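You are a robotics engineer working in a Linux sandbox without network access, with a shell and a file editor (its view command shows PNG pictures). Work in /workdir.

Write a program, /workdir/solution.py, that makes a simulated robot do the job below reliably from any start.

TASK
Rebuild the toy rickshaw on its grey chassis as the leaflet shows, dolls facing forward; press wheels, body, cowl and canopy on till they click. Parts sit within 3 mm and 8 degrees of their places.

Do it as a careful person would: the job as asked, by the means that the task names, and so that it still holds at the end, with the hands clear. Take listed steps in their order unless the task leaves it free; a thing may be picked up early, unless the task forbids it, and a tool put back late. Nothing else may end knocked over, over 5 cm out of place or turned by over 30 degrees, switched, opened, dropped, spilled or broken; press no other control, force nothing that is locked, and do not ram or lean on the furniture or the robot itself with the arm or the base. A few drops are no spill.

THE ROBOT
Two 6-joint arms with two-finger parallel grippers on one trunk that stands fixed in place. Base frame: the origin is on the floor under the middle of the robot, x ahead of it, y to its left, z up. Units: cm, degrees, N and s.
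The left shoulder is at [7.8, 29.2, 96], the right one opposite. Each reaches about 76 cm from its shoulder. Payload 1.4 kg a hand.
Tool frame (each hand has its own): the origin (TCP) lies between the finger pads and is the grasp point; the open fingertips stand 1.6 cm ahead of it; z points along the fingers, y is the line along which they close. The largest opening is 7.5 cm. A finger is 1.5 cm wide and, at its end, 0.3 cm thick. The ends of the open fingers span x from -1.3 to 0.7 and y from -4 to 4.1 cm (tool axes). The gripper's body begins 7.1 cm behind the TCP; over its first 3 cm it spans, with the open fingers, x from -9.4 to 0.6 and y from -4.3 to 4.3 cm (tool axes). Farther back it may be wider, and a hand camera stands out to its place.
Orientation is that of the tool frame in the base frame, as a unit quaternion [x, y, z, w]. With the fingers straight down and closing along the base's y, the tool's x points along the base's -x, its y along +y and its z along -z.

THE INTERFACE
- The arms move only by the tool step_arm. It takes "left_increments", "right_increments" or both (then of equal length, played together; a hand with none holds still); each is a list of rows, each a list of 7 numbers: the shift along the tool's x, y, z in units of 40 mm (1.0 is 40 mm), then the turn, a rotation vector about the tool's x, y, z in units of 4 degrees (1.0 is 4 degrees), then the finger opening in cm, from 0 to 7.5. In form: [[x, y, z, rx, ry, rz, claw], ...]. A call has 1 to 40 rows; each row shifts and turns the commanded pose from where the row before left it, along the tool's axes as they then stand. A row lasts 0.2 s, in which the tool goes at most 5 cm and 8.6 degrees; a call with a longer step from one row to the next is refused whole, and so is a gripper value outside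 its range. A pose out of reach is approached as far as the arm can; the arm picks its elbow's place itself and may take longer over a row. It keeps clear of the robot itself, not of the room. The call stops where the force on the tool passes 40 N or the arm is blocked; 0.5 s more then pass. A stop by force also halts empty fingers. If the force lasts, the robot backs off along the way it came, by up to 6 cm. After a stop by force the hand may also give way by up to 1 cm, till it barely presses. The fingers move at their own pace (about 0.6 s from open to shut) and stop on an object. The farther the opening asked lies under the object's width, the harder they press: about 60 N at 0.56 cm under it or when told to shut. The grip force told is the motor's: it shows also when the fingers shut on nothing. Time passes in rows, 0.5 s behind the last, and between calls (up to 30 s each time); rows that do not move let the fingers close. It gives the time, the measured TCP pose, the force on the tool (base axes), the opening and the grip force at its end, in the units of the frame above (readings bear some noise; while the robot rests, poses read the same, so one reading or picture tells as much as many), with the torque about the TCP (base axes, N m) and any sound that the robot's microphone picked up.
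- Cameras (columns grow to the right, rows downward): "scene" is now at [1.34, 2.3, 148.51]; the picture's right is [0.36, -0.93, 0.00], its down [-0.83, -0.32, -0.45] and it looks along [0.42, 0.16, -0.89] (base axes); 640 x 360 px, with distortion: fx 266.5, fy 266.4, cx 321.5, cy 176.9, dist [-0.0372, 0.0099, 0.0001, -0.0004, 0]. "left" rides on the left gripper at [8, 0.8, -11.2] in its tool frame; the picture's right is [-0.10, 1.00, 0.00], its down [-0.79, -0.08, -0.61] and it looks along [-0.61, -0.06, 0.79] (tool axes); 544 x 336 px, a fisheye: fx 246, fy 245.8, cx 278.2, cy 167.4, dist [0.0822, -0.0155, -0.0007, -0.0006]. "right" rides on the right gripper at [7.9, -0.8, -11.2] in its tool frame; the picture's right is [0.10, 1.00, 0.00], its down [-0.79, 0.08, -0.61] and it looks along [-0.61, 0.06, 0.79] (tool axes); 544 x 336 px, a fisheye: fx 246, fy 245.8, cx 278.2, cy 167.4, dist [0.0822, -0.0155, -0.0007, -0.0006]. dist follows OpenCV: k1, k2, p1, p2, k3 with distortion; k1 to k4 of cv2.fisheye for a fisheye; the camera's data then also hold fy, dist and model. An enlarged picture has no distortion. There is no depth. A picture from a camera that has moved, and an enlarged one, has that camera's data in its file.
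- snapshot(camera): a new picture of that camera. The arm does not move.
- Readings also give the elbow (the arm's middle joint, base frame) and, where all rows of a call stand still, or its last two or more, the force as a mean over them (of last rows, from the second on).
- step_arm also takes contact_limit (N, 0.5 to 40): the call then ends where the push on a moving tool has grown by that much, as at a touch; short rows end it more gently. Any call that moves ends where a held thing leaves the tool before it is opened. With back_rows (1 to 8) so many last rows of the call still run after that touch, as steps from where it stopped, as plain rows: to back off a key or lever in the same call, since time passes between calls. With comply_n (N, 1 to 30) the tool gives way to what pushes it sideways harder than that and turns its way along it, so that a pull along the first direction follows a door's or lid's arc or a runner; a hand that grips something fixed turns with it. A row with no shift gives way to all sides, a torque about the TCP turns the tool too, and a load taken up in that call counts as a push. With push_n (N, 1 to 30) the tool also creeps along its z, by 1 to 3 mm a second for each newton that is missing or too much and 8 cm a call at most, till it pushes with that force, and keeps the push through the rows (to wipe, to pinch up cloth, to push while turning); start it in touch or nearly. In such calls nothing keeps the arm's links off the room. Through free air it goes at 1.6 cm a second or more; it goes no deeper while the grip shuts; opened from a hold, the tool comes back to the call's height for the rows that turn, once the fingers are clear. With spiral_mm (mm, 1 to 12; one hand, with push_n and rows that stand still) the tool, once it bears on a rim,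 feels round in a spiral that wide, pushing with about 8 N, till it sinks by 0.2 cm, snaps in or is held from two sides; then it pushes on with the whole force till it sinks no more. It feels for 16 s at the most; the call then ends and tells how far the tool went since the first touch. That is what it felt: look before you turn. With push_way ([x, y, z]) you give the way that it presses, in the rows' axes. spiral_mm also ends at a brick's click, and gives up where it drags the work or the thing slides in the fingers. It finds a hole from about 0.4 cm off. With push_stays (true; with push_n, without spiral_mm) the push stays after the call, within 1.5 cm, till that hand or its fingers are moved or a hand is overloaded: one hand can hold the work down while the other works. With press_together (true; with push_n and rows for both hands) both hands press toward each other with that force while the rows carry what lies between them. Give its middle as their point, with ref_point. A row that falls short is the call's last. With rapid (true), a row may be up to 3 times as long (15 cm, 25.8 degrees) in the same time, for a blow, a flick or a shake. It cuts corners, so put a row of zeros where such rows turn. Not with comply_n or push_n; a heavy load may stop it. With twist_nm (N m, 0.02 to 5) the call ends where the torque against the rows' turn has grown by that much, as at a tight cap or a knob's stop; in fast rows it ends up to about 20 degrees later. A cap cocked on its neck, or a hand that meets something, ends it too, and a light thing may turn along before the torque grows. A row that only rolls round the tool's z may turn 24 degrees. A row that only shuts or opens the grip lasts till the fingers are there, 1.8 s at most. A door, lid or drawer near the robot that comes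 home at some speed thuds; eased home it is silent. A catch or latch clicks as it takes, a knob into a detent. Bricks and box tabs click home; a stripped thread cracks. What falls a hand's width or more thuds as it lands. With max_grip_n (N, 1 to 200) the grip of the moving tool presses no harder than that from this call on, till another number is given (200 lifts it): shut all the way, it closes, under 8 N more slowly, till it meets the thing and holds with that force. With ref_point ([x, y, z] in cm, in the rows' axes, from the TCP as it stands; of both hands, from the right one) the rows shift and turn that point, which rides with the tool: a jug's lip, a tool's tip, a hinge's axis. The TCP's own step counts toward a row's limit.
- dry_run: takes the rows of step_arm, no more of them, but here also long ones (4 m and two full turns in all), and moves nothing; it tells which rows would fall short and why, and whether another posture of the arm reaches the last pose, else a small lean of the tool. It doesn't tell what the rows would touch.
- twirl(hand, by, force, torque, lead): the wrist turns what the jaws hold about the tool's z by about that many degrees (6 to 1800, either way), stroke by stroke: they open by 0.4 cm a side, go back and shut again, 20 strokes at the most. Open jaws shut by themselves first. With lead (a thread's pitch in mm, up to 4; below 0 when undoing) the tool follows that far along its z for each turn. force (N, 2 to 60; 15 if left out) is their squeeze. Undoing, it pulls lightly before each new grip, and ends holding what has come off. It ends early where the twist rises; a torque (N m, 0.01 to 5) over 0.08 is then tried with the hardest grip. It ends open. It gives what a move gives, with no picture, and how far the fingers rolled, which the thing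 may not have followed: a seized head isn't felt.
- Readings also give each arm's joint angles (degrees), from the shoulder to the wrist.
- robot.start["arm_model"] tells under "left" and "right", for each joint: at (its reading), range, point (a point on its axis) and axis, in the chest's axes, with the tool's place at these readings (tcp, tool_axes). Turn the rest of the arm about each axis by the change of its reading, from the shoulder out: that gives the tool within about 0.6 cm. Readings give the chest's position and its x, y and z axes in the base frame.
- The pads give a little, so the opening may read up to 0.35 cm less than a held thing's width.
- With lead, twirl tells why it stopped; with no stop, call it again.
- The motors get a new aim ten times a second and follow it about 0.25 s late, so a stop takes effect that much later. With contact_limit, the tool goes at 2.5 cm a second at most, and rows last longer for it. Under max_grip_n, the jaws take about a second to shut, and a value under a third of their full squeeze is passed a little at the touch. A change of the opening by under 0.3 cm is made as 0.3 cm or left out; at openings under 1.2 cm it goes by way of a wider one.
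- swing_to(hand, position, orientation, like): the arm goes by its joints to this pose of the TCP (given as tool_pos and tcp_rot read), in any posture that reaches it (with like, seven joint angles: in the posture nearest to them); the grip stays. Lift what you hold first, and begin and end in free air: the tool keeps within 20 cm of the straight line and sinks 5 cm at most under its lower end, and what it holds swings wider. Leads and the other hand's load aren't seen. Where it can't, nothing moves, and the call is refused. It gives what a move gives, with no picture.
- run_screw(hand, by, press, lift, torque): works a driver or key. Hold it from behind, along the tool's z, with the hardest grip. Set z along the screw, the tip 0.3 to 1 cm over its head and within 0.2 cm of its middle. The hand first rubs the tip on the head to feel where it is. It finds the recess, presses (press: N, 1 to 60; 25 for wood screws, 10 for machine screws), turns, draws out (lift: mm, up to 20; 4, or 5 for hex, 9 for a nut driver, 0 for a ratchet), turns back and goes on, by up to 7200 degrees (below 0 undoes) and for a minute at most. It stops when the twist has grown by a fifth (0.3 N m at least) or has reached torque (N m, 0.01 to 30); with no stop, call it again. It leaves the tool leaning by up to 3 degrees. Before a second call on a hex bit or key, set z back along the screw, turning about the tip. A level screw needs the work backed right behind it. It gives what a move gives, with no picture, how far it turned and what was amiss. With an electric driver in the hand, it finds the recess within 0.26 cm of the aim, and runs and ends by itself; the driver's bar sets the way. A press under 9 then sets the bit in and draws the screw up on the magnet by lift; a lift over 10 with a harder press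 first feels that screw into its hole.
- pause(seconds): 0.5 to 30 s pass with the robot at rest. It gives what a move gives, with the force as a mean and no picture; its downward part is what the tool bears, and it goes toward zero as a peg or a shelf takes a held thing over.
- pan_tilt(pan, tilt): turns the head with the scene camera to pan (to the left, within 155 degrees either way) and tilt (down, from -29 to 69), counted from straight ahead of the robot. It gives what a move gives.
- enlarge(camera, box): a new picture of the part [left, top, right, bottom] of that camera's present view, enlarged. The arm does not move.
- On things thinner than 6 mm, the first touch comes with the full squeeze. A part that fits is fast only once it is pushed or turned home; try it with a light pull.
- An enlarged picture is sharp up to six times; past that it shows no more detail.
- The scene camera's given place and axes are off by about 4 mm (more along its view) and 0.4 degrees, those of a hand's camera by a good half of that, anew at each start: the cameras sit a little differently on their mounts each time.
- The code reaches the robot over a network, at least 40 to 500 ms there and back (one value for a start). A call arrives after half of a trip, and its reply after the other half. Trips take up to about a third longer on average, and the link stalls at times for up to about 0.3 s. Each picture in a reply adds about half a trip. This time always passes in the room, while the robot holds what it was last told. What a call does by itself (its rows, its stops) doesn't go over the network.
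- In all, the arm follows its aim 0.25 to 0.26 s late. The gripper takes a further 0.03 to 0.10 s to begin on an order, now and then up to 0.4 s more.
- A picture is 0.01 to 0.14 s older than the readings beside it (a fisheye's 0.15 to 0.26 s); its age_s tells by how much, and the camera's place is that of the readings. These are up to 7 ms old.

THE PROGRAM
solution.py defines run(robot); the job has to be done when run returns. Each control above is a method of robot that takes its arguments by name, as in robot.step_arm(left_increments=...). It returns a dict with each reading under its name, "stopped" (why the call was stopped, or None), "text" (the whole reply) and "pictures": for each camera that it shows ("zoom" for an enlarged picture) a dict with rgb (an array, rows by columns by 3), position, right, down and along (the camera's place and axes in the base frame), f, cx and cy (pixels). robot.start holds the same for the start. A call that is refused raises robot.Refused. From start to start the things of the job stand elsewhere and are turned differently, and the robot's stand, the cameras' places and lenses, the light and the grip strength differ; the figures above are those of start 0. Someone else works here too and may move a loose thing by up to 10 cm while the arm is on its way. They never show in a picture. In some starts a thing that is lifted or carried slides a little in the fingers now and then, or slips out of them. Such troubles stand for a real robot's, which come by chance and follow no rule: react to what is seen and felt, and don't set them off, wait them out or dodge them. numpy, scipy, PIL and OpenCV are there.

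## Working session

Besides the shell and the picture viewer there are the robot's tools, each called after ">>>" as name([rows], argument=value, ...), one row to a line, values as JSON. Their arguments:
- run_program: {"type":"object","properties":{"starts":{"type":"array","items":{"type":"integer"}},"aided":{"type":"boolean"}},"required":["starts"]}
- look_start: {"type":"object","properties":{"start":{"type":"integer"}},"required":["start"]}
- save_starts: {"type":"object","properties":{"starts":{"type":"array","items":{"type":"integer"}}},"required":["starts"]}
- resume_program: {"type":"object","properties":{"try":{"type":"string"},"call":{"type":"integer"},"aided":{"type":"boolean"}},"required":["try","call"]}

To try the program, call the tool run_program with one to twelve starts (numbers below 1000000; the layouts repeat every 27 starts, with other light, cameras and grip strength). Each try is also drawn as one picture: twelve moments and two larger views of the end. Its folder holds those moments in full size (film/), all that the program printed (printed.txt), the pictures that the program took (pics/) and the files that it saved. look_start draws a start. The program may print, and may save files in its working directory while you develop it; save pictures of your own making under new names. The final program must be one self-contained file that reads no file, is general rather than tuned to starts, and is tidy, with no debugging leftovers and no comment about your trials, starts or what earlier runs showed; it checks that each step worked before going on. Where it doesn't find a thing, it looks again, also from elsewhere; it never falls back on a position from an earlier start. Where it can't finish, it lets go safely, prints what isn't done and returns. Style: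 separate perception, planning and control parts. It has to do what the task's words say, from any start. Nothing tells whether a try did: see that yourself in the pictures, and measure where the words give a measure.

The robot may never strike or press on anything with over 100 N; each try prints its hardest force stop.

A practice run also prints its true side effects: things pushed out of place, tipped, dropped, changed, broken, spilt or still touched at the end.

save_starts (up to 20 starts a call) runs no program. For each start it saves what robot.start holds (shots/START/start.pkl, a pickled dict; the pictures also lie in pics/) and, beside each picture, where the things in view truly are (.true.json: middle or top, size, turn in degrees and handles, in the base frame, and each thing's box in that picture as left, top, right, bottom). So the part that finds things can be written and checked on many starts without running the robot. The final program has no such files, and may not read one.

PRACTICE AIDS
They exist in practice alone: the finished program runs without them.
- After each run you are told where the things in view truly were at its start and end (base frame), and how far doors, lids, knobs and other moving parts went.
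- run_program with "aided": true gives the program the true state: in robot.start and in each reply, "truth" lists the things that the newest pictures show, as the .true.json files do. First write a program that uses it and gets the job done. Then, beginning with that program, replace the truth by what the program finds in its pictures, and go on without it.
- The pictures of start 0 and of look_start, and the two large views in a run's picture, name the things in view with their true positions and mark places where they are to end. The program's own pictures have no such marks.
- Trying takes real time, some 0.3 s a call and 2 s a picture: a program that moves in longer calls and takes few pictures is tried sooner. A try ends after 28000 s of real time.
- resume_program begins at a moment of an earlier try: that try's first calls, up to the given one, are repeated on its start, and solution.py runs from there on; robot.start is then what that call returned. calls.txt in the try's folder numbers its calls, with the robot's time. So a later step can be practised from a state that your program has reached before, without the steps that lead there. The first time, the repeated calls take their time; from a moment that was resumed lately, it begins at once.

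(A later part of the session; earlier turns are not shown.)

```bash
cd /workdir; cat src/job.py src/eyes.py exp/harness.py
```

```text
from collections import Counter
import numpy as np
from geo import *
from scout import *

DECK = 1.2
BODY_AT, COWL_AT, CANOPY_AT = shift(3.52, 0, DECK), shift(12.01, 0, DECK), shift(6.33, 0, DECK + 2.7)
WHEELS_AT = [shift(x, side * y, 0.7) @ turn("x", -90 * side) for x, y in ((2.82, 2.56), (14.73, 0.42)) for side in (1, -1)]
BODY_VIA, CANOPY_VIA = (np.array([shift(x, y, z) @ turn("x", roll) for x, y, z, roll in way]) for way in (
    [(0, 0.3, 1.5, 0), (0, 0.3, 1.25, 7), (0, -0.15, 1.25, 7), (0, -0.3, 0.98, 0)],
    [(-0.25, -0.22, 0.85, 0), (-0.25, -0.22, 0.53, 6), (-0.25, 0.15, 0.53, 6), (-0.25, 0.3, 0.27, 0), (0.12, 0.3, 0.27, 0)]))
MOUNTS = dict(  # for each part in the leaflet's order, what makes up its Seat
    body=("chassis", BODY_AT, (1.35, 0.8), True, 0, BODY_VIA),
    cowl=("chassis", COWL_AT, (0.8,), True),
    seat=("chassis", shift(8.89, 0, DECK), (0.73,), False),
    bench=("chassis", BODY_AT @ shift(-1.24, 0, 0.9), (2.3, 0.6), False, 0.2),
    handlebar=("chassis", COWL_AT @ shift(-0.9, 0, 2.68), (0.98,), False),
    driver=("seat", shift(z=1.99), (0.8,), False, 0.25),
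    passenger=("bench", shift(z=1.3), (0.8,), False, 0.3),
    canopy=("chassis", CANOPY_AT, (2.3, 0.65, 0.12), True, -0.25, CANOPY_VIA),
    suitcase=("chassis", CANOPY_AT @ shift(-1.75, 0, 5.61), (0.8,), False))
SPINNERS = "handlebar", "driver", "passenger"
PARTS = dict(chassis=CHASSIS, body=BODY, cowl=COWL, seat=SEAT, bench=BENCH, handlebar=HANDLEBAR, driver=DRIVER,
             passenger=PASSENGER, canopy=CANOPY, suitcase=SUITCASE)


class Job:
    """Builds the rickshaw in the leaflet's order."""

    def __init__(self, robot):
        self.rig = rig = Rig(robot)
        self.eyes = Eyes(rig)
        self.worker = Worker(rig, self.eyes)
        self.parts = {name: Thing(rig, name, shape) for name, shape in PARTS.items()}
        self.wheels = [Thing(rig, "wheel", WHEEL) for _ in WHEELS_AT]
        self.chassis = self.parts["chassis"]
        self.scout = Scout(rig, self.eyes, self.worker)
        self.stationed = False

    def steps_left(self):
        """What is still to do, in its order: a label, a method and its arguments."""
        rig, mounted = self.rig, sum(wheel not in self.rig.things for wheel in self.wheels)
        return [*[("look around", self.look_around)] * (rig.site is None),
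                *((f"mount wheel {n + 1}", self.mount_wheel, at) for n, at in enumerate(WHEELS_AT) if n >= mounted),
                *[("stand the chassis on its wheels", self.station)] * (not self.is_standing()),
                *((f"mount the {name}", self.mount, name) for name in MOUNTS if not self.is_mounted(name))]

    def is_standing(self):
        return self.stationed and not self.chassis.holder and self.chassis.pose[2, 2] > 0.95

    def seat_of(self, name):
        carrier, *rest = MOUNTS[name]
        return Seat(self.parts[carrier], *rest)

    def is_mounted(self, name):
        return self.parts[name] not in self.rig.things or self.seat_of(name).holds(self.parts[name])

    def run(self):
        tries, smooth = Counter(), True
        while self.steps_left() and tries[self.steps_left()[0][0]] < 7:
            label = self.steps_left()[0][0]
            tries[label] += 1
            smooth = self.attempt(label, smooth, tries[label])
        self.finish()

    def attempt(self, label, smooth, count):
        """Does the next step, after a new look if the last one went wrong; tells whether this one went well."""
        try:
            if not smooth and self.rig.site is not None:
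                thorough, self.rig.disturbed = self.rig.disturbed or count in (3, 5), False
                self.scout.search(thorough)
            for _, action, *arguments in self.steps_left()[:1]:
                action(*arguments)
            return True
        except Trouble as trouble:
            print(f"Trying to {label}: {trouble}")
            return False

    def finish(self):
        """Puts down what is still held, takes the hands away and tells how things stand."""
        left = [label for label, *_ in self.steps_left()]
        for hand in self.rig.hands:
            try:
                if hand.load:
                    self.worker.set_aside(hand.load)
                self.worker.go(hand, self.worker.parking(hand))
            except Trouble as trouble:
                print(f"Clearing the {hand.side} hand: {trouble}")
        print("Not done: " + ", ".join(left) if left else "The rickshaw is built.")

    def look_around(self):
        for hand in self.rig.hands:
            self.eyes.know_fingers(hand)
        self.scout.survey()
        self.choose_site()

    def choose_site(self):
        """Ranks the places for the vehicle, also by how many parts can be brought there without a new grasp."""
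        places, costs = sites(self.rig, self.chassis)
        if not len(places):
            raise Trouble("there is no free place on the table")
        for name, (carrier, local, *_) in MOUNTS.items():
            thing = self.parts[name]
            if thing.found and thing.parent is self.rig.table and carrier == "chassis":
                seats = places @ shift(-7.5, 0, 1.05) @ local @ turn("z", np.arange(0, 360, 360 / thing.shape.alike))[:, None]
                costs = costs + carrying_costs(self.rig, thing, seats).min(0)
        order = np.argsort(costs)[:60]
        self.rig.site = places[order[0]]
        return places[order], costs[order]

    def station(self):
        """Stands the vehicle on its wheels where both hands reach it."""
        places, costs = self.choose_site()
        rest = min((rest for rest, _ in self.chassis.shape.rests), key=lambda rest: -rest[2, 2])
        if not self.worker.lay(self.chassis, [(places @ rest, 2 * (costs - costs[0]))]):
            raise Trouble("the chassis can't be stood on its wheels")
        self.rig.site, self.stationed = pose(self.chassis.middle * [1, 1, 0] + self.rig.level * UP), True

    def merge(self, thing, seat):
        """A part that has clicked on is from now on a piece of the chassis."""
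        self.chassis.shape = self.chassis.shape.joined(thing.shape, seat.local)
        self.rig.things.remove(thing)

    def mount_wheel(self, local):
        rig, worker, chassis = self.rig, self.worker, self.chassis
        seat = Seat(chassis, local, (0.8,), True, 0.4 * (abs(local[1, 3]) < 1))
        loose = [wheel for wheel in self.wheels if wheel in rig.things]
        wheel = min(loose, key=lambda wheel: (not wheel.holder, not wheel.found, norm(wheel.middle - rig.site[:3, 3])))
        presser = rig.other(chassis.holder) if chassis.holder else rig.hands[
            distances_out(rig, np.array([wheel.middle for wheel in loose])).sum(1).argmin()]
        holder = rig.other(presser)
        for _ in range(3):
            worker.fetch(chassis, lambda hand, grasps: holding_costs(grasps, local) + (0 if hand is holder else np.inf))
            worker.fetch(wheel, lambda hand, grasps: pressing_costs(grasps) + (0 if hand is presser else np.inf))
            if chassis.holder:
                break
        else:
            raise Trouble("the chassis and a wheel can't be held at once")
        options = []
        for spin in turn("z", np.arange(0, 360, 30) - heading(inv(wheel.local)[:3, 1])):
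            holding, pressing = inv(local @ spin) @ inv(chassis.local), inv(wheel.local)
            gap = gap_between(hand_spheres(pressing, presser.width + 0.8), hand_spheres(holding, holder.width))
            found = gap > 0.4 and meeting(rig, (holder, holding, holder.width), (presser, shift(z=1) @ pressing, presser.width), 45, 4)
            if found:
                options.append((found[0] + penalty(gap, 1.2, 0.4) + 3 * (local @ spin @ pressing)[0, 1] ** 2, spin, found[1] @ holding))
        if not options:
            wheel.failures.append((presser, inv(wheel.local)))
            worker.set_aside(wheel)
            raise Trouble("the hands can't meet")
        _, spin, holding = min(options, key=lambda option: option[0])
        seat = seat._replace(local=local @ spin)
        worker.go(holder, holding, still=3)
        worker.may_have_slid(chassis)
        worker.check_hold(chassis)
        worker.insert(wheel, seat)
        self.merge(wheel, seat)

    def mount(self, name):
        rig, worker, thing, seat = self.rig, self.worker, self.parts[name], self.seat_of(name)
        seats, depths = [seat._replace(local=seat.local @ turn("z", spin)) for spin in (0, 180)[:thing.shape.alike]], seat.depths
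        if thing.shape.round and thing.found and not thing.holder:
            self.scout.face(thing)
        hand = worker.fetch(thing, lambda hand, grasps: np.min([mounting_costs(hand, thing, grasps, seat) for seat in seats], 0))
        held = present_grasp(thing)
        seat = min(seats, key=lambda seat: mounting_costs(hand, thing, held, seat)[0])
        worker.go(hand, seat.above(depths[0] + 2.5) @ held.pose[0], still=1)
        tools = seat.pose @ pose(np.outer([0, depths[0] + 1.6], UP)) @ held.pose[0]
        point, watcher = apply(seat.pose, 0.8 * UP), rig.other(hand)
        own = unit((point - apply(tools[0], hand.camera.local[:3, 3])) * [1, 1, 0])
        points = apply(seat.above(depths[-1]), thing.shape.corners[::1 + len(thing.shape.corners) // 16])
        screens = [(hand.tool.shape, shift(z=depths[-1]) @ tools[0]), *((part.shape, part.pose) for part in self.chassis.members)]
        worker.view(watcher, point, lambda sights: 5 * ((sights @ own) ** 2 + sights[:, 2] ** 2) + 6 * hidden(points, sights, screens),
                    keep_off=np.vstack(arm_spheres(hand, tools, hand.solve(tools)[0], hand.width + SPARE, hand.load_spheres())))
        if not any(self.eyes.measure(who, self.chassis.members, self.chassis.middle, 10)[0] for who in (watcher, hand)):
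            self.chassis.found = False
            raise Trouble("the chassis is not where it was")
        worker.insert(thing, seat)
        if seat.clicks:
            self.merge(thing, seat)
        else:
            self.check_seat(thing, seat, [hand, watcher])

    def check_seat(self, thing, seat, hands):
        """Sees how a part sits that has just been let go, and whether the other loose ones have kept their places."""
        others = [part for part in self.chassis.members if part not in (thing, *self.worker.carriers(seat))]
        thing.loosen(spread(0.1, 2, pose(thing.shape.middle)))
        for part in others:
            part.loosen(spread(0.02, (0.5, 0.5, 7 if part.name in SPINNERS else 1)))
        thing.found = any(self.worker.look_at_seat(hands, thing, seat, others))
        if not seat.holds(thing):
            raise Trouble(f"the {thing.name} does not sit right")
        self.rig.belief.tell(seat.carrier, thing, seat.local, (0.04, 0.04, 0.02), (0.7, 0.7, 60))


def holding_costs(grasps, wheel_at):
    """How well grasps of the chassis suit the pressing on of a wheel."""
    tools, costs = grasps.pose, np.full(len(grasps.pose), np.inf)
    fit = np.flatnonzero((np.abs(tools[:, 2, 2]) > 0.8) & (np.abs(tools[:, 1, 1]) > 0.95))
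    spheres = hand_spheres(tools[fit], grasps.width[fit])
    gaps = np.min([WHEEL.gap(wheel_at @ shift(z=height), spheres) for height in (0, 1, 2, 3)], 0)
    axle = apply(inv(tools[fit]), wheel_at[:3, 3])
    costs[fit] = penalty(gaps, 0.8, 0.25) + 2 * penalty(-norm(axle - UP), -2, -4.5) + 2 * (axle[:, 0] < 0) + 12 * (1 - np.abs(tools[fit, 2, 2]))
    return costs


def pressing_costs(grasps):
    """How well grasps of a wheel suit pressing it on: from the spokes' side, with the fingers short of its back."""
    clear = lowest(hand_spheres(grasps.pose, grasps.width)) > 0.02
    return np.where(clear & (lean(grasps.pose) < 50), (lean(grasps.pose) / 22) ** 2, np.inf)


def carrying_costs(rig, thing, seats):
    """What it costs, beyond the cheapest grasp, to bring a thing straight from where it lies to each seat."""
    grasps, totals, least = grasps_of(thing.shape), [], np.inf
    for hand in rig.hands:
        costs = visit_costs(hand, thing.shape, grasps, thing.pose[None])[0] + grasps.cost
        best = np.argsort(costs)[:40]
        tools = seats[..., None, :, :] @ grasps.pose[best]
        totals.append((costs[best] + reach_cost(hand, tools, shift(z=3) @ tools, tools @ shift(z=-3.5))).min(-1))
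        least = min(least, costs.min())
    return np.minimum(np.min(totals, 0) - least, Ways.PUT) if np.isfinite(least) else np.zeros(seats.shape[:-2])


def mounting_costs(hand, thing, grasps, seat):
    """How well grasps suit bringing a part down on its seat."""
    tools = seat.pose @ grasps.pose
    costs = reach_cost(hand, tools, shift(z=seat.depths[0] + 1.6) @ tools, tools @ shift(z=-3.5))
    costs = np.where(lean(tools) < 80, costs + (lean(tools) / (25 if seat.clicks else 45)) ** 2, np.inf)
    return Room(hand, [thing], alone=True).crowding(costs, tools, grasps.width)
import numpy as np
from geo import *
from rig import *
from plan import *


class Eyes:
    """Measures things in the hands' pictures and tells the belief."""

    def __init__(self, rig):
        self.rig = rig

    def others(self, hand, thing):
        view = inv(hand.camera.pose)
        return [(other.shape, view @ other.pose) for other in self.rig.scenery if other is not thing]

    def fit(self, picture, hand, thing, extra=0, start=None):
        doubt = self.rig.belief.doubt(hand.camera, thing) + FIT_NOISE + extra
        problem = picture, thing.shape, inv(hand.camera.pose) @ thing.pose, doubt, self.others(hand, thing)
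        return best_fit(*problem) if start is None else Fit(*problem, start, 0.06)

    def take_in(self, picture, hand, thing):
        """Fits a thing where it is believed to be; one that is free to shift, also a little beside that.
        Tells whether it was seen there; None if it should be hidden."""
        fit = first = self.fit(picture, hand, thing)
        if fit.extent < 1.5:
            return None
        free = isinstance(thing, Thing) and not isinstance(thing.parent, Thing)
        leeway, least = (0.25, 4), 0.55
        for wider in ((0.25, 4), (0.9, 12)) if free else ():
            if fit.agreement < 0.85:
                second = self.fit(picture, hand, thing, self.shifts(hand, thing, *wider)[2])
                if second.extent > 0.7 * first.extent and second.agreement > fit.agreement + 0.1 + 0.7 / second.extent:
                    fit, leeway, least = second, wider, 0.68
        if fit.agreement < least or fit.extent < 1.5:
            return False
        if free and (fit is not first or fit.surprise > 3.5):
            fit = self.allow_for(fit, hand, thing, leeway)
        self.rig.belief.absorb(hand.camera, thing, fit)
        return True

    @staticmethod
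    def shifts(hand, thing, cm, degrees):
        """The covariances of a slide of the thing and of a sway of the hand, and what both do to the view."""
        slide, sway = thing.play(cm, degrees), spread(cm / 3, degrees / 6) * (thing.holder is not hand)
        lever = adjoint(inv(thing.pose) @ hand.tool.pose)
        return slide, sway, slide + lever @ sway @ lever.T

    def allow_for(self, fit, hand, thing, leeway):
        """Loosens the belief just enough to explain a fit, and fits anew from there."""
        slide, sway, both = self.shifts(hand, thing, *leeway)
        doubt = self.rig.belief.doubt(hand.camera, thing) + FIT_NOISE
        share = next((s for s in 0.5 ** np.arange(7, 0, -1) if fit.twist @ np.linalg.solve(doubt + s * both, fit.twist) < 8), 1)
        thing.loosen(share * slide)
        hand.tool.loosen(share * sway)
        return self.fit(fit.picture, hand, thing, start=fit.pose)

    def measure(self, hand, things, point=None, radius=None):
        """Takes an enlarged picture about the first thing, or a point, and tells which things were seen in it."""
        point = things[0].middle if point is None else point
        picture = hand.picture(point, radius or things[0].shape.reach + 1.5)
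        return [self.take_in(picture, hand, thing) for thing in things]

    def know_fingers(self, hand):
        """Finds how the camera sits on the hand."""
        return self.measure(hand, [hand.tool], apply(hand.tool.pose, (0, 0, -0.5)), 6.5)[0]
"""dev only: logging, checkpoints and truth-based stand-ins around the job"""
import sys,pickle,os,time,re,traceback
os.environ['OMP_NUM_THREADS']='1'; os.environ['OPENBLAS_NUM_THREADS']='1'
sys.path.insert(0,'/workdir/src'); sys.path.insert(0,'/workdir/exp')
import job as J, eyes as E, steps as S, rig as R
from job import *
from fake import inform,layout,NAMES,true_pose
np.set_printoptions(precision=2,suppress=True,linewidth=200)
F={}; NOW={'cap':1e9}
def say(*a):
    if 'log' not in F: F['log']=open('log.txt','a')
    print(*a,file=F['log'],flush=True)
def tw(t): x=pose_twist(t); return np.r_[x[:3],np.degrees(x[3:])]
def start_no(): return int(re.search(r'start(\d+)',os.getcwd())[1])
def N(): return NOW['robot'].n
class Enough(BaseException): pass
class Counting:
    def __init__(s,robot,n=0): s.r=robot; s.start=robot.start; s.n=n; s.Refused=robot.Refused; s.truth=None; NOW['robot']=s
    def __getattr__(s,k):
        if k.startswith('__'): raise AttributeError(k)
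        def f(**a):
            if s.n>=NOW['cap']: raise Enough()
            r=getattr(s.r,k)(**a); s.n+=1; s.last=r
            if r.get('pictures'):
                s.truth=r.get('truth'); seen=NOW.setdefault('seen',{})
                for t in s.truth or []:
                    for key in [q for q in seen if q[0]==t['name'] and ('wheel' not in q[0] or norm(np.subtract(q[1],t['centre']))<2)]: del seen[key]
                    seen[t['name'],tuple(t['centre'])]=t
            with open('raw.pkl','ab') as g: pickle.dump((s.n,k,a,{x:v for x,v in r.items() if x not in('pictures','truth','arm_model')}),g)
            if 'out of reach' in r.get('text',''): say('   SHORT',s.n,r['text'][r['text'].index('out of reach'):][:200].split('\n')[0])
            if r.get('stopped'): say('   STOP',s.n,r['stopped'][:150])
            if k=='pause': say('   PAUSE',s.n)
            if r.get('heard'): say('   SOUND',s.n,r['heard'])
            return r
        return f
def truth_of(th):
    T=[t for t in NOW['robot'].truth or [] if NAMES.get(t['name'])==th.name]
    return min(T,key=lambda t:norm(t['centre']-th.middle)) if T else None
def name_of(rig,th): return getattr(th,'name',None) or 'tool_'+[h.side for h in rig.hands if h.tool is th][0]
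def wrapm(cls,k,before=None,after=None):
    g=getattr(cls,k)
    def f(self,*a,**kw):
        if before: before(self,*a,**kw)
        r=g(self,*a,**kw)
        if after: after(self,r,*a,**kw)
        return r
    setattr(cls,k,f)
def note(rig,hand,things):
    v=inv(hand.camera.pose)
    d=dict(n=N(),side=hand.side,camera=hand.camera.pose,things=[rig.scenery.index(t) for t in things if t in rig.scenery],placed=[(name_of(rig,t),v@t.pose) for t in rig.scenery],widths={h.side:h.width for h in rig.hands},merged=list(NOW['job'].merged),truth=NOW['robot'].truth,guess=NOW.pop('guess',None))
    with open('views.pkl','ab') as f: pickle.dump(d,f)
def instrument():
    fit0=Eyes.fit
    def fit(self,*a,**k): r=fit0(self,*a,**k); NOW.setdefault('fits',[]).append(r); return r
    Eyes.fit=fit
    take0=Eyes.take_in
    def take_in(self,picture,hand,th,*a,**k):
        NOW['fits']=[]; m=pose(th.shape.middle); before=inv(hand.camera.pose)@th.pose@m
        NOW.setdefault('guess',{})[name_of(self.rig,th)]=(before@inv(m),self.rig.belief.doubt(hand.camera,th))
        r=take0(self,picture,hand,th,*a,**k); fs=NOW['fits']
        say(f'    see {N()} {hand.side[0]} {name_of(self.rig,th)}','' if r else 'hidden' if r is None else 'MISSED','ag',*[f'{f.agreement:.2f}' for f in fs],f'ext {fs[0].extent:.0f} sur {fs[0].surprise:.1f}' if fs else '',tw(inv(before)@inv(hand.camera.pose)@th.pose@m))
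        return r
    Eyes.take_in=take_in
    wrapm(Eyes,'measure',after=lambda s,r,hand,things,*a,**k:note(s.rig,hand,things))
    for k in('take','put','hand_over'):
        wrapm(Worker,k,before=lambda s,th,st,k=k:say(' ',k,N(),th.name,st.hand.side,'w',round(st.width,2),'at',apply(st.grasp,(0,0,1.52)),'z',st.grasp[:3,2],'x',st.grasp[:3,0],'' if st.place is None else st.place[:3,3]))
    wrapm(Hand,'grip',after=lambda h,r,w,**k:say('    grip',N(),h.side,round(w,2),'->',h.width,h.rig.reply[h.side+'_gripper_force'],h.force))
    wrapm(Worker,'view',after=lambda s,r,h,*a,**k:say('    view',N(),h.side,r,h.camera.pose[:3,3]))
    wrapm(Hand,'creep',after=lambda h,r,goal,*a,**k:r or say('    BLOCKED',N(),h.side,tw(inv(goal)@h.tool.pose),h.force))
    def pushing(s,th,seat,*a): NOW['push']=(th,seat,th.holder.force); say('    push',N(),th.name,'off',tw(inv(seat.pose)@th.pose))
    wrapm(Worker,'push_home',before=pushing,after=lambda s,r,th,seat,*a:(NOW.pop('push'),say('    pushed',N(),r)))
    def drove(rig,r,*a,**k):
        if 'push' in NOW:
            th,seat,f0=NOW['push']
            if th.holder: say('      ',N(),tw(inv(seat.pose)@th.pose),'F',(th.holder.force-f0)@seat.pose[:3,:3])
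    wrapm(Rig,'drive',after=drove)
    wrapm(Job,'merge',before=lambda s,th,seat:s.merged.append((th.name,seat.local)))
    def settled(s,th,seat):
        a,b=truth_of(th),truth_of(s.chassis); say('  SEATED',N(),th.name,'seen',tw(inv(seat.pose)@th.pose),'truth',a and (a['centre'],a['yaw'],a['tilt']),b and (b['centre'],b['yaw'],b['tilt']),
          'rel',apply(inv(true_pose(b,CHASSIS)),true_pose(a,th.shape)[:3,3]) if a and b and b['tilt']<3 else '')
    wrapm(Job,'merge',before=settled)
    cs=Job.check_seat
    def check_seat(s,th,seat,*a):
        try: cs(s,th,seat,*a)
        finally: settled(s,th,seat)
    Job.check_seat=check_seat
    def attempt(s,label,*a): save(s,label.replace(' ','_'))
    wrapm(Job,'attempt',before=attempt)
    import scout as C
    wrapm(C.Finder,'__init__',after=lambda s,r,eyes,hand,p:(say('  LOOK',N(),hand.side,p,'cpu',round(time.process_time())),NOW.update(finder=s,look=(N(),NOW['robot'].truth))))
    wrapm(C.Finder,'go_through',after=lambda s,r:say('   lost',*[t.name for t in s.rig.things if not t.found],'level',round(s.rig.level,2)) or keep(s))
    def keep(s):
        v=inv(s.hand.camera.pose)
        with open('looks.pkl','ab') as f: pickle.dump(dict(n=NOW['look'][0],truth=NOW['look'][1],camera=s.hand.camera.pose,table=v@s.rig.table.pose,placed=[(name_of(s.rig,t),v@t.pose) for t in s.rig.scenery]),f)
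    wrapm(C.Finder,'enter',after=lambda s,r,th,*a:say('    FOUND',N(),th.name,th.middle,'z',th.pose[:3,2]))
    wrapm(C.Finder,'recognise',before=lambda s,th,*a:NOW.update(sought=th.name))
    wrapm(C.Overview,'traces',after=lambda s,r,sh,*a:say('    trace','tray' if sh is TRAY else 'leaflet',*[f'{m:.2f}' for m,_ in r]))
    import spot as P
    bf=P.best_fit
    def best_fit(*a): r=bf(*a); NOW['proofs'].append(r); return r
    P.best_fit=best_fit
    wrapm(C.Overview,'proof',before=lambda *a:NOW.update(proofs=[]),after=lambda s,r,pic,sh,g,*a:say('    proof',N(),NOW['sought'],'OK' if r else 'no',*[f'{100*m:.0f}/{100*f.agreement:.0f}' for (m,_),f in zip(g,NOW['proofs'])],f"ext {NOW['proofs'][0].extent/sh.reach:.1f}",hit(g[0][1],sh,pic)))
    def hit(t,sh,pic):
        p=apply(NOW['finder'].hand.camera.pose@t,sh.middle)
        return 'TRUE' if any(NAMES.get(x['name'])==NOW['sought'] and norm(p-x['centre'])<3.5 for x in NOW.get('seen',{}).values()) else p.round()
    wrapm(C.Scout,'search',after=lambda s,r,*a:compare(s.rig))
    wrapm(C.Scout,'face',after=lambda s,r,*a:compare(s.rig))
    bd=C.bounds
    def bounds(rig,points,brinks): say('  BRINKS',*[f'{apply(b,(0,10-b[1,3],0))[0]:.1f}/{heading(b[:3,0]):.1f}' for b in brinks]); return bd(rig,points,brinks)
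    C.bounds=bounds
    J.print=lambda *a:say('PRINT',N(),*a)
def compare(rig):
    pairs=[]
    for th in rig.things:
        T=[t for t in NOW.get('seen',{}).values() if NAMES.get(t['name'])==th.name or th.name in('tray','leaflet') and th.name in t['name']]
        if th.found and T and not th.holder: pairs.append((th,min(T,key=lambda t:norm(t['centre']-th.middle))))
    good=[(apply(th.pose,PARTS.get(th.name,th.shape).middle),np.array(t['centre'])) for th,t in pairs if th.shape.pinches]
    if len(good)<3: return
    a,b=np.array(good).transpose(1,0,2); w=np.ones(len(a))
    for _ in range(8):
        ca,cb=np.average(a,0,w),np.average(b,0,w); ang=np.angle(np.sum(w*((b-cb)@[1,1j,0])*np.conj((a-ca)@[1,1j,0])),deg=True); M=pose(cb)@turn('z',ang)@pose(-ca); w=1/(.1+norm(apply(M,a)-b))**2
    out=[]
    for th,t in pairs:
        P=M@th.pose; e=apply(P,PARTS.get(th.name,th.shape).middle)-t['centre']; y=wrap(heading(P[:3,0])-t['yaw']-90*(th.name=='leaflet'),360/(th.shape.alike or 360000)); tl=angle_to(P[:3,2],UP)-t['tilt']
        if t['tilt']>60: y=0
        if th.name=='leaflet': e[2]=0
        if norm(e)>.45 or abs(y)>2.5 or abs(tl)>2: out.append(f'{th.name} {e.round(1)} y{y:.0f} t{tl:.0f};')
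    say('  COMPARE',N(),'map',(cb-ca).round(1),round(ang,1),*out,'LOST',*[t.name for t in rig.things if not t.found])
def survey_only(robot):
    import cv2; cv2.setNumThreads(1)
    instrument(); job=NOW['job']=Job(Counting(robot)); job.merged=[]
    try:
        job.look_around(); save(job,'surveyed')
        for n in('driver','passenger'): job.scout.face(job.parts[n])
    except Exception: say(traceback.format_exc())
    say('END',N(),job.rig.reply['clock'],round(time.process_time()))
def save(job,tag):
    r=job.rig.robot; job.rig.robot=None; job.n=r.n; reply=job.rig.reply; job.rig.reply={k:v for k,v in reply.items() if k!='pictures'}
    pickle.dump(job,open(f'state_{r.n}.pkl','wb')); job.rig.robot=r; job.rig.reply=reply; say('CHECKPOINT',tag,'call',r.n,'clock',reply['clock'],'cpu',round(time.process_time()))
def shape_of(name,merged=()):
    sh={**PARTS,'wheel':WHEEL,'white':TRAY,'cream':TRAY,'tray':TRAY,'leaflet':LEAFLET,'block':BLOCK}[name]
    if name=='chassis':
        for n,local in merged: sh=sh.joined(shape_of(n),local)
    return sh
def restore(robot,path):
    job=pickle.load(open(path,'rb')); job.rig.robot=Counting(robot,job.n); NOW['job']=job
    job.rig.__dict__.setdefault('fences',[])
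    for h in job.rig.hands: h.tool.__dict__.setdefault('lag',0.)
    for t in job.rig.things: t.shape=shape_of(t.name,job.merged)
    return job
def cheat():
    def survey(self):
        inform(NOW['job'],layout(start_no()%27))
    def find(self,th):
        rig=self.rig; W=NOW['job'].worker
        for h in sorted(rig.hands,key=lambda h:h.load is not None):
            W.view(h,th.middle*[1,1,0]+rig.level*UP,lambda s:3*(1+s[:,2]),(30,36)); h.picture(); t=truth_of(th)
            if t:
                say('  CHEAT find',t); th.place(rig.table,inv(rig.table.pose)@true_pose(t,PARTS.get(th.name,WHEEL)),spread(.3,4)); th.found=True; return
        raise Trouble('not found')
    Scout.survey,Scout.find=survey,find
def main(robot,aided=False,state=None,cap=900):
    NOW['cap']=cap
    import cv2; cv2.setNumThreads(1)
    instrument()
    if aided: cheat()
    if state: job=restore(robot,state)
    else: job=NOW['job']=Job(Counting(robot)); job.merged=[]
    try: job.run()
    except Enough: say('PRINT',N(),'ENOUGH')
    except Exception: say(traceback.format_exc()); raise
    say('END',N(),job.rig.reply['clock'],round(time.process_time()))
def raws(run):
    out={}
    with open(run+'/raw.pkl','rb') as f:
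        while True:
            try: n,k,a,r=pickle.load(f); out[n]=(k,a,r)
            except EOFError: return out
```

```bash
cd /workdir; cat src/steps.py
```

```text
from collections import namedtuple
import numpy as np
from geo import *
from rig import *
from plan import *
from eyes import *


class Seat(namedtuple("Seat", "carrier local depths clicks lead via", defaults=[0, ()])):
    """A part's place on another thing. It goes in along its own -z and may touch at the given depths before home.
    Down to the last of them it is led so far ahead along the carrier's x, to pass clear of what stands behind it.
    Where the fit is too tight to be hit, it is edged in to the last depth by way of some poses."""

    @property
    def pose(self):
        return self.carrier.pose @ self.local

    def above(self, height, aside=(0, 0), led=True):
        return self.carrier.pose @ shift(self.lead * led) @ self.local @ shift(*aside, height)

    def offset(self, thing):
        """By how many cm and degrees a thing is off this place."""
        nearest = thing.shape.nearest_alike(self.pose, thing.pose)
        return norm(apply(nearest, thing.shape.middle) - thing.middle), angle_between(nearest, thing.pose)

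    def holds(self, thing):
        cm, degrees = self.offset(thing)
        return thing.found and thing.parent is self.carrier and cm < 0.24 and degrees < 5.5


class Worker:
    """What the hands can do with a thing."""

    def __init__(self, rig, eyes):
        self.rig, self.eyes = rig, eyes

    def go(self, hand, goal, still=0, together=False):
        """Moves a hand through the room. Unless they work together, the other one makes way if it has to."""
        width, room, mate = max(hand.width, hand.claw), Room(hand), self.rig.other(hand)
        arrived = arm_spheres(hand, goal, hand.solve(goal)[0], width, room.load)
        hindered = min(gap_between(arrived, room.mate), 9 if mate.load is None else mate.load.shape.gap(mate.load.pose, arrived, 9)) < 3
        for berth in (3.5, 8):
            route = Room(hand).route(goal, width, berth) if together or not hindered else None
            if route is None and not together:
                self.make_way(mate, arrived)
                route = Room(hand).route(goal, width, berth)
            route = route or Room(hand).route(goal, width, 1.5)
            if route is None:
                raise Trouble(f"the {hand.side} hand has no free way")
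            if not hand.move(*route, cm=3 if hand.load else 4, still=still):
                return
        self.rig.disturbed = True
        raise Trouble(f"the {hand.side} hand was stopped on its way")

    def make_way(self, hand, spheres):
        outward = np.sign(hand.chain.base[1]) * hand.chain.signs[0]
        room = Room(hand)
        goals = [hand.chain.pose(room.raised(hand.joints + [outward * swing, 0, 0, 0, 0, 0], height))
                 for swing in (15, 30, 45) for height in (1, 6, 14)]
        for goal in [*(goals if hand.load else []), self.parking(hand), *goals]:
            own = arm_spheres(hand, goal, hand.solve(goal)[0], hand.width, room.load)
            if gap_between(own, spheres) > 4 and room.gaps(goal, hand.width, room.load) > 1.5:
                route = room.route(goal, hand.width)
                if route:
                    hand.move(*route)
                    return

    def parking(self, hand):
        x, y, _ = hand.chain.base
        return shift(x + 20, y + 5 * np.sign(y), self.rig.level + 24) @ turn("y", 180)

    def view(self, hand, point, wish, distances=(18, 22, 27), keep_off=None):
        """Brings a hand's camera to where it sees a point, clear also of some spheres; tells whether it could."""
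        room, later = Room(hand), Room(hand)
        if keep_off is not None:
            later.mate = np.vstack([later.mate, keep_off])
        for goal, _ in zip(viewpoints(hand, point, wish, distances, later), range(6)):
            route = room.route(goal, max(hand.width, hand.claw))
            if route and not hand.move(*route, still=3):
                return True
        return False

    def rise(self, hand, height=11):
        """Lifts a hand that is down among the things."""
        room = Room(hand)
        lack = height - room.heights(hand.tool.pose, hand.width)
        if lack > 1:
            hand.move(*(room.route(hand.chain.pose(room.raised(hand.joints, lack)), hand.width, 1.5) or [hand.tool.pose]))

    def back_off(self, hand, distance=3.5):
        hand.move(hand.tool.pose @ shift(z=-distance), cm=1.5, still=3)

    def hover(self, thing, step):
        """The grasp, drawn back till the fingers are well clear of the thing."""
        backs = step.grasp @ pose(np.outer(-np.arange(3, 8.0), UP))
        clear = thing.shape.gap(np.eye(4), hand_spheres(backs, step.hand.claw)) > 1.2
        return backs[np.argmax(clear) if clear.any() else -1]

    def neighbours(self, thing, within):
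        return [other for other in self.rig.things if other.found and other is not thing and not other.holder
                and other.shape.reach < 10 and norm(other.middle - thing.middle) < within]

    def take(self, thing, step):
        hand = step.hand
        thing.failures.append((hand, step.grasp))
        hand.claw = min(7.5, step.width + 2.4)
        self.go(hand, thing.pose @ self.hover(thing, step), still=3)
        radius = max(thing.shape.reach + 1.5, 5)
        if not self.eyes.measure(hand, [thing, *self.neighbours(thing, radius + 1)], radius=radius)[0]:
            thing.failures.pop()
            thing.found = False
            raise Trouble(f"the {thing.name} is not where it was")
        goal = thing.pose @ step.grasp
        if hand.solve(goal)[1] < 1 or Room(hand, thing.members).gaps(goal, step.width + TIGHT, table=False) < -0.1:
            return
        self.close_in(thing, step)
        thing.attach(hand.tool)
        thing.loosen(spread((0.08, 0.12, 0.05), 2, step.grasp))
        self.know_pinch(thing, step)
        thing.failures.pop()
        hand.move(shift(z=2.5) @ hand.tool.pose, cm=1.2, still=3)
        self.check_hold(thing)

    def close_in(self, thing, step):
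        """From hovering to a grip that has the width of the pinch."""
        hand = step.hand
        hand.claw = opening = Room(hand, thing.members, alone=True).opening(thing.pose @ step.grasp, step.width)
        hand.move(thing.pose @ step.grasp @ shift(z=-2), cm=2, still=3, contact_limit=10)
        self.eyes.measure(hand, [thing])
        goal = thing.pose @ step.grasp
        hand.creep(goal, 0.1, 5)
        if hand.miss(goal) < 0.35:
            hand.grip(0)
            hand.gripped = hand.width
            if abs(hand.width + PAD_GIVE - step.width) < 0.22:
                return
            hand.grip(opening)
        self.back_off(hand, 4.5)
        thing.loosen(spread(0.4, 6, pose(thing.shape.middle)))
        thing.found = bool(thing.holder) or len(thing.failures) % 2 == 1
        raise Trouble(f"the {thing.name} was not gripped as planned")

    def know_pinch(self, thing, step):
        """The pads have centred the thing between them and turned it square."""
        now = inv(thing.local)
        miss = pose_twist(inv(step.grasp) @ now)
        square = step.grasp @ twist_pose(miss * [1, 0, 1, 0, 1, 0])
        if thing.shape.round:
            axial = pose(square[:3, 3], frame_along(UP, square[:3, 1]))
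            self.rig.belief.tell(step.hand.tool, thing, inv(square) @ axial, (1, 0.04, 1), (1, 20, 20), axial)
        else:
            self.rig.belief.tell(step.hand.tool, thing, np.eye(4), (1, 0.04, 1), (1, 20, 1.5), square)

    def check_hold(self, thing):
        if not self.eyes.measure(thing.holder, [thing])[0]:
            thing.loosen(thing.play(0.3, 6))

    def put(self, thing, step):
        hand = step.hand
        self.go(hand, shift(z=2.5) @ step.place @ inv(thing.local), still=3)
        self.may_have_slid(thing)
        self.check_hold(thing)
        goal = step.place @ inv(thing.local)
        if not hand.creep(shift(z=0.4) @ goal, 0.2, 2) and hand.miss(goal) > 0.65:
            hand.move(shift(z=4) @ hand.tool.pose, cm=1.5)
            self.rig.disturbed = True
            raise Trouble(f"something lies where the {thing.name} was to be put")
        free = hand.force
        for _ in range(6):
            aim = hand.aim
            self.rig.drive({hand: hand.steps_to_aim(shift(z=-0.15) @ aim)})
            if (hand.force - free)[2] > 2:
                break
        self.release(thing, self.rig.table, aim)
        thing.loosen(spread((0.1, 0.1, 0.05), 2, thing.upright_frame()))
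        if not self.eyes.measure(hand, [thing])[0]:
            thing.found = False
            raise Trouble(f"the {thing.name} is not where it was put")

    def may_have_slid(self, thing):
        thing.loosen(thing.play(0.06, 1.5))

    def release(self, thing, onto, aim):
        hand = thing.holder
        self.rig.drive({hand: hand.steps_to_aim(aim)})
        thing.attach(onto)
        hand.grip(Room(hand, thing.members, alone=True).opening(hand.tool.pose, hand.width + PAD_GIVE))
        self.back_off(hand)

    def hand_over(self, thing, step):
        giver, taker = thing.holder, step.hand
        self.go(giver, step.place @ inv(thing.local), still=1)
        self.may_have_slid(thing)
        self.check_hold(thing)
        taker.claw = min(7.5, step.width + 2.0)
        thing.failures.append((taker, step.grasp))
        self.go(taker, thing.pose @ self.hover(thing, step), still=3, together=True)
        for hand in (taker, giver):
            self.eyes.measure(hand, [thing, self.rig.other(hand).tool], radius=thing.shape.reach + 3)
        self.close_in(thing, step)
        thing.failures.pop()
        thing.attach(taker.tool)
        giver.grip(giver.width + 0.8)
        self.back_off(giver, 4.5)
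        thing.loosen(spread(0.1, 2.5, step.grasp))
        self.check_hold(thing)

    def bring(self, thing, purpose):
        """Gets a thing into a hand, held as a purpose needs it."""
        for _ in range(10):
            if not thing.found:
                raise Trouble(f"the {thing.name} is not found")
            hands = [hand for hand in self.rig.hands if hand.load in (None, thing)]
            step = Ways(self.rig, thing, purpose, hands).next_step()
            if step is None:
                break
            if step.kind == "keep":
                return step.hand
            {"take": self.take, "put": self.put, "pass": self.hand_over}[step.kind](thing, step)
        return None

    def lay(self, thing, choices):
        """Puts a thing down at the best of some places; tells whether there was a way.
        Each choice holds places at which the thing lies alike, and their costs."""
        places = np.concatenate([places for places, _ in choices])

        def costs(hand, grasps):
            return np.vstack([visit_costs(hand, thing.shape, grasps, places) + extra[:, None] for places, extra in choices])

        hand = self.bring(thing, lambda hand, grasps: costs(hand, grasps).min(0))
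        if hand:
            held = present_grasp(thing)
            left = Room(hand, alone=True).crowding(costs(hand, held)[:, 0], places @ held.pose, held.width.repeat(len(places)))
            if np.isfinite(left.min()):
                self.put(thing, Step("put", hand, held.pose[0], held.width[0], places[left.argmin()]))
                return True
        return False

    def set_aside(self, thing):
        """Puts a thing down on a free spot away from where it is, in whichever steady way it can, and best upright."""
        choices = []
        for rest, steadiness in thing.shape.rests:
            places, costs = free_places(self.rig, thing, rest @ inv(thing.free_spin())) if steadiness >= 8 else ([], [])
            if len(places):
                near = norm(apply(places, thing.shape.middle) - thing.middle) < 12
                choices.append((places, costs + 6 * near + penalty(steadiness, 18, 8) + 3 * (rest[2, 2] < 0.9)))
        if not (choices and self.lay(thing, choices)):
            raise Trouble(f"the {thing.name} can't be put aside")

    def hindrance(self, thing, purpose):
        """A thing in a hand, or a loose one nearby, without which there would be a way."""
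        for hand in self.rig.hands:
            if hand.load not in (None, thing):
                return hand.load
        for other in sorted(self.neighbours(thing, 16), key=lambda other: norm(other.middle - thing.middle)):
            if other.parent is self.rig.table and other.members == [other] and other.shape.pinches:
                other.found = False
                step = Ways(self.rig, thing, purpose, self.rig.hands).next_step()
                other.found = True
                if step:
                    return other
        return None

    def fetch(self, thing, purpose):
        """Like `bring`, but what hinders is first put aside if there is no other way."""
        for _ in range(3):
            hand = self.bring(thing, purpose)
            hindrance = None if hand else self.hindrance(thing, purpose)
            if hindrance is None:
                break
            self.set_aside(hindrance)
        if hand is None:
            thing.found = bool(thing.holder)
            raise Trouble(f"no grasp of the {thing.name} will do")
        return hand

    def look_at_seat(self, hands, thing, seat, also=()):
        point = apply(seat.pose, thing.shape.middle * [1, 1, 0.5] + 0.5 * UP)
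        things = [*self.carriers(seat), thing, *also]
        return [self.eyes.measure(hand, things, point, max(thing.shape.reach + 1.5, 5))[things.index(thing)] for hand in hands]

    @staticmethod
    def carriers(seat):
        carrier = seat.carrier
        return [carrier.parent, carrier] if isinstance(carrier.parent, Thing) else [carrier]

    def line_up(self, thing, seat, aim):
        """From hovering over its seat, brings a thing to just short of its last touch, guided by both cameras.
        Tells whether it came there freely."""
        hand = thing.holder

        def look():
            if not any(self.look_at_seat([hand, self.rig.other(hand)], thing, seat)):
                hand.move(seat.above(seat.depths[0] + 2.5) @ inv(thing.local), cm=1.5, still=3)
                thing.loosen(thing.play(0.6, 15))
                raise Trouble(f"the {thing.name} is not seen in the hand")

        self.may_have_slid(thing)
        look()
        for depth in seat.depths:
            edgewise = len(seat.via) and depth == seat.depths[-1]
            if not (self.edge_in(thing, seat) if edgewise else hand.creep(seat.above(depth + 0.35, aim) @ inv(thing.local), 0.2, 2)):
                return False
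            for _ in range(3):
                look()
                goal = seat.above(depth + 0.15, aim, depth > seat.depths[-1]) @ inv(thing.local)
                aside = norm(((goal - hand.tool.pose)[:3, 3] @ seat.pose[:3, :3])[:2])
                if not hand.creep(goal, 0.055):
                    return False
                if aside < 0.15:
                    break
        return True

    def edge_in(self, thing, seat):
        """Lets one side of a part in first and leans it on the vehicle, which gives way, till the other side follows."""
        hand, free = thing.holder, thing.holder.force
        stopped = hand.move(*(seat.pose @ seat.via @ inv(thing.local)), cm=0.12, degrees=1.5, still=2, contact_limit=14)
        self.jostled(seat, 0.25)
        return not stopped and (hand.force - free)[2] < 4.5

    def jostled(self, seat, cm):
        """The vehicle may have been pushed by so much at a seat."""
        base = self.carriers(seat)[0]
        base.loosen(spread((cm, cm, 0.03), (0.3, 0.3, 0.6 + 5 * cm), inv(base.pose) @ seat.pose))

    def push_home(self, thing, seat, aim, misses):
        """Pushes along the seat's axis in small steps and eases off again; tells whether the thing went home.
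        A hand that holds the carrier keeps it in its place. Where the thing bears on the rim is added to `misses`."""
        hand, holder, rig = thing.holder, seat.carrier.holder, self.rig
        axes, free, clicks = seat.pose[:3, :3], hand.force, rig.clicks
        slack = {who: inv(who.tool.read) @ who.aim for who in (hand, holder) if who}
        anchor, home, push, touches = holder and holder.tool.pose, False, 0, []
        for _ in range(40):
            *aside, height = (inv(seat.pose) @ thing.pose)[:3, 3]
            steering = 0.7 * (push < 2 and height > seat.depths[-1] - 0.2)
            moves = {hand: hand.steps_to_aim(pose(axes @ (*steering * (aim - aside), -0.2)) @ hand.aim)}
            if holder:
                moves[holder] = holder.steps([anchor], 1.5, 4)
            stopped = rig.drive(moves)
            push, (*aside, height) = (hand.force - free) @ axes[:, 2], (inv(seat.pose) @ thing.pose)[:3, 3]
            if push > 1.5 and height > seat.depths[-1] - 0.25:
                touches.append(aside)
            deep = height < max(0.3, 0.5 * seat.depths[-1])
            home = rig.clicks > clicks if seat.clicks else deep and push > (3 if height < 0.08 else 9)
            if home or stopped or push > (33 if deep else 12 if height < seat.depths[-1] - 0.25 else 6.5):
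                break
        rig.drive({who: who.steps_to_aim(who.tool.read @ rest) for who, rest in slack.items()})
        misses += touches[:1]
        return home

    def insert(self, thing, seat):
        """Brings a held thing into its seat and lets go of it."""
        hand, clicks, misses = thing.holder, self.rig.clicks, []
        self.go(hand, seat.above(seat.depths[0] + 1.6) @ inv(thing.local), still=3, together=True)
        for _ in range(8):
            aim = likeliest_aim(misses)
            if self.line_up(thing, seat, aim) and self.push_home(thing, seat, aim, misses) or seat.clicks and self.rig.clicks > clicks:
                break
            entered = (inv(seat.pose) @ thing.pose)[2, 3] < seat.depths[-1] + 0.1
            way = [seat.above(seat.depths[-1] + 0.6, led=False), seat.above(seat.depths[0] + 0.9)]
            hand.move(*(way[0 if entered else 1:] @ inv(thing.local)), cm=1, still=3)
            self.jostled(seat, 0.1)
        else:
            thing.failures.append((hand, inv(thing.local)))
            raise Trouble(f"the {thing.name} does not go home")
        self.release(thing, seat.carrier, hand.aim)
        self.jostled(seat, 0.08)
```

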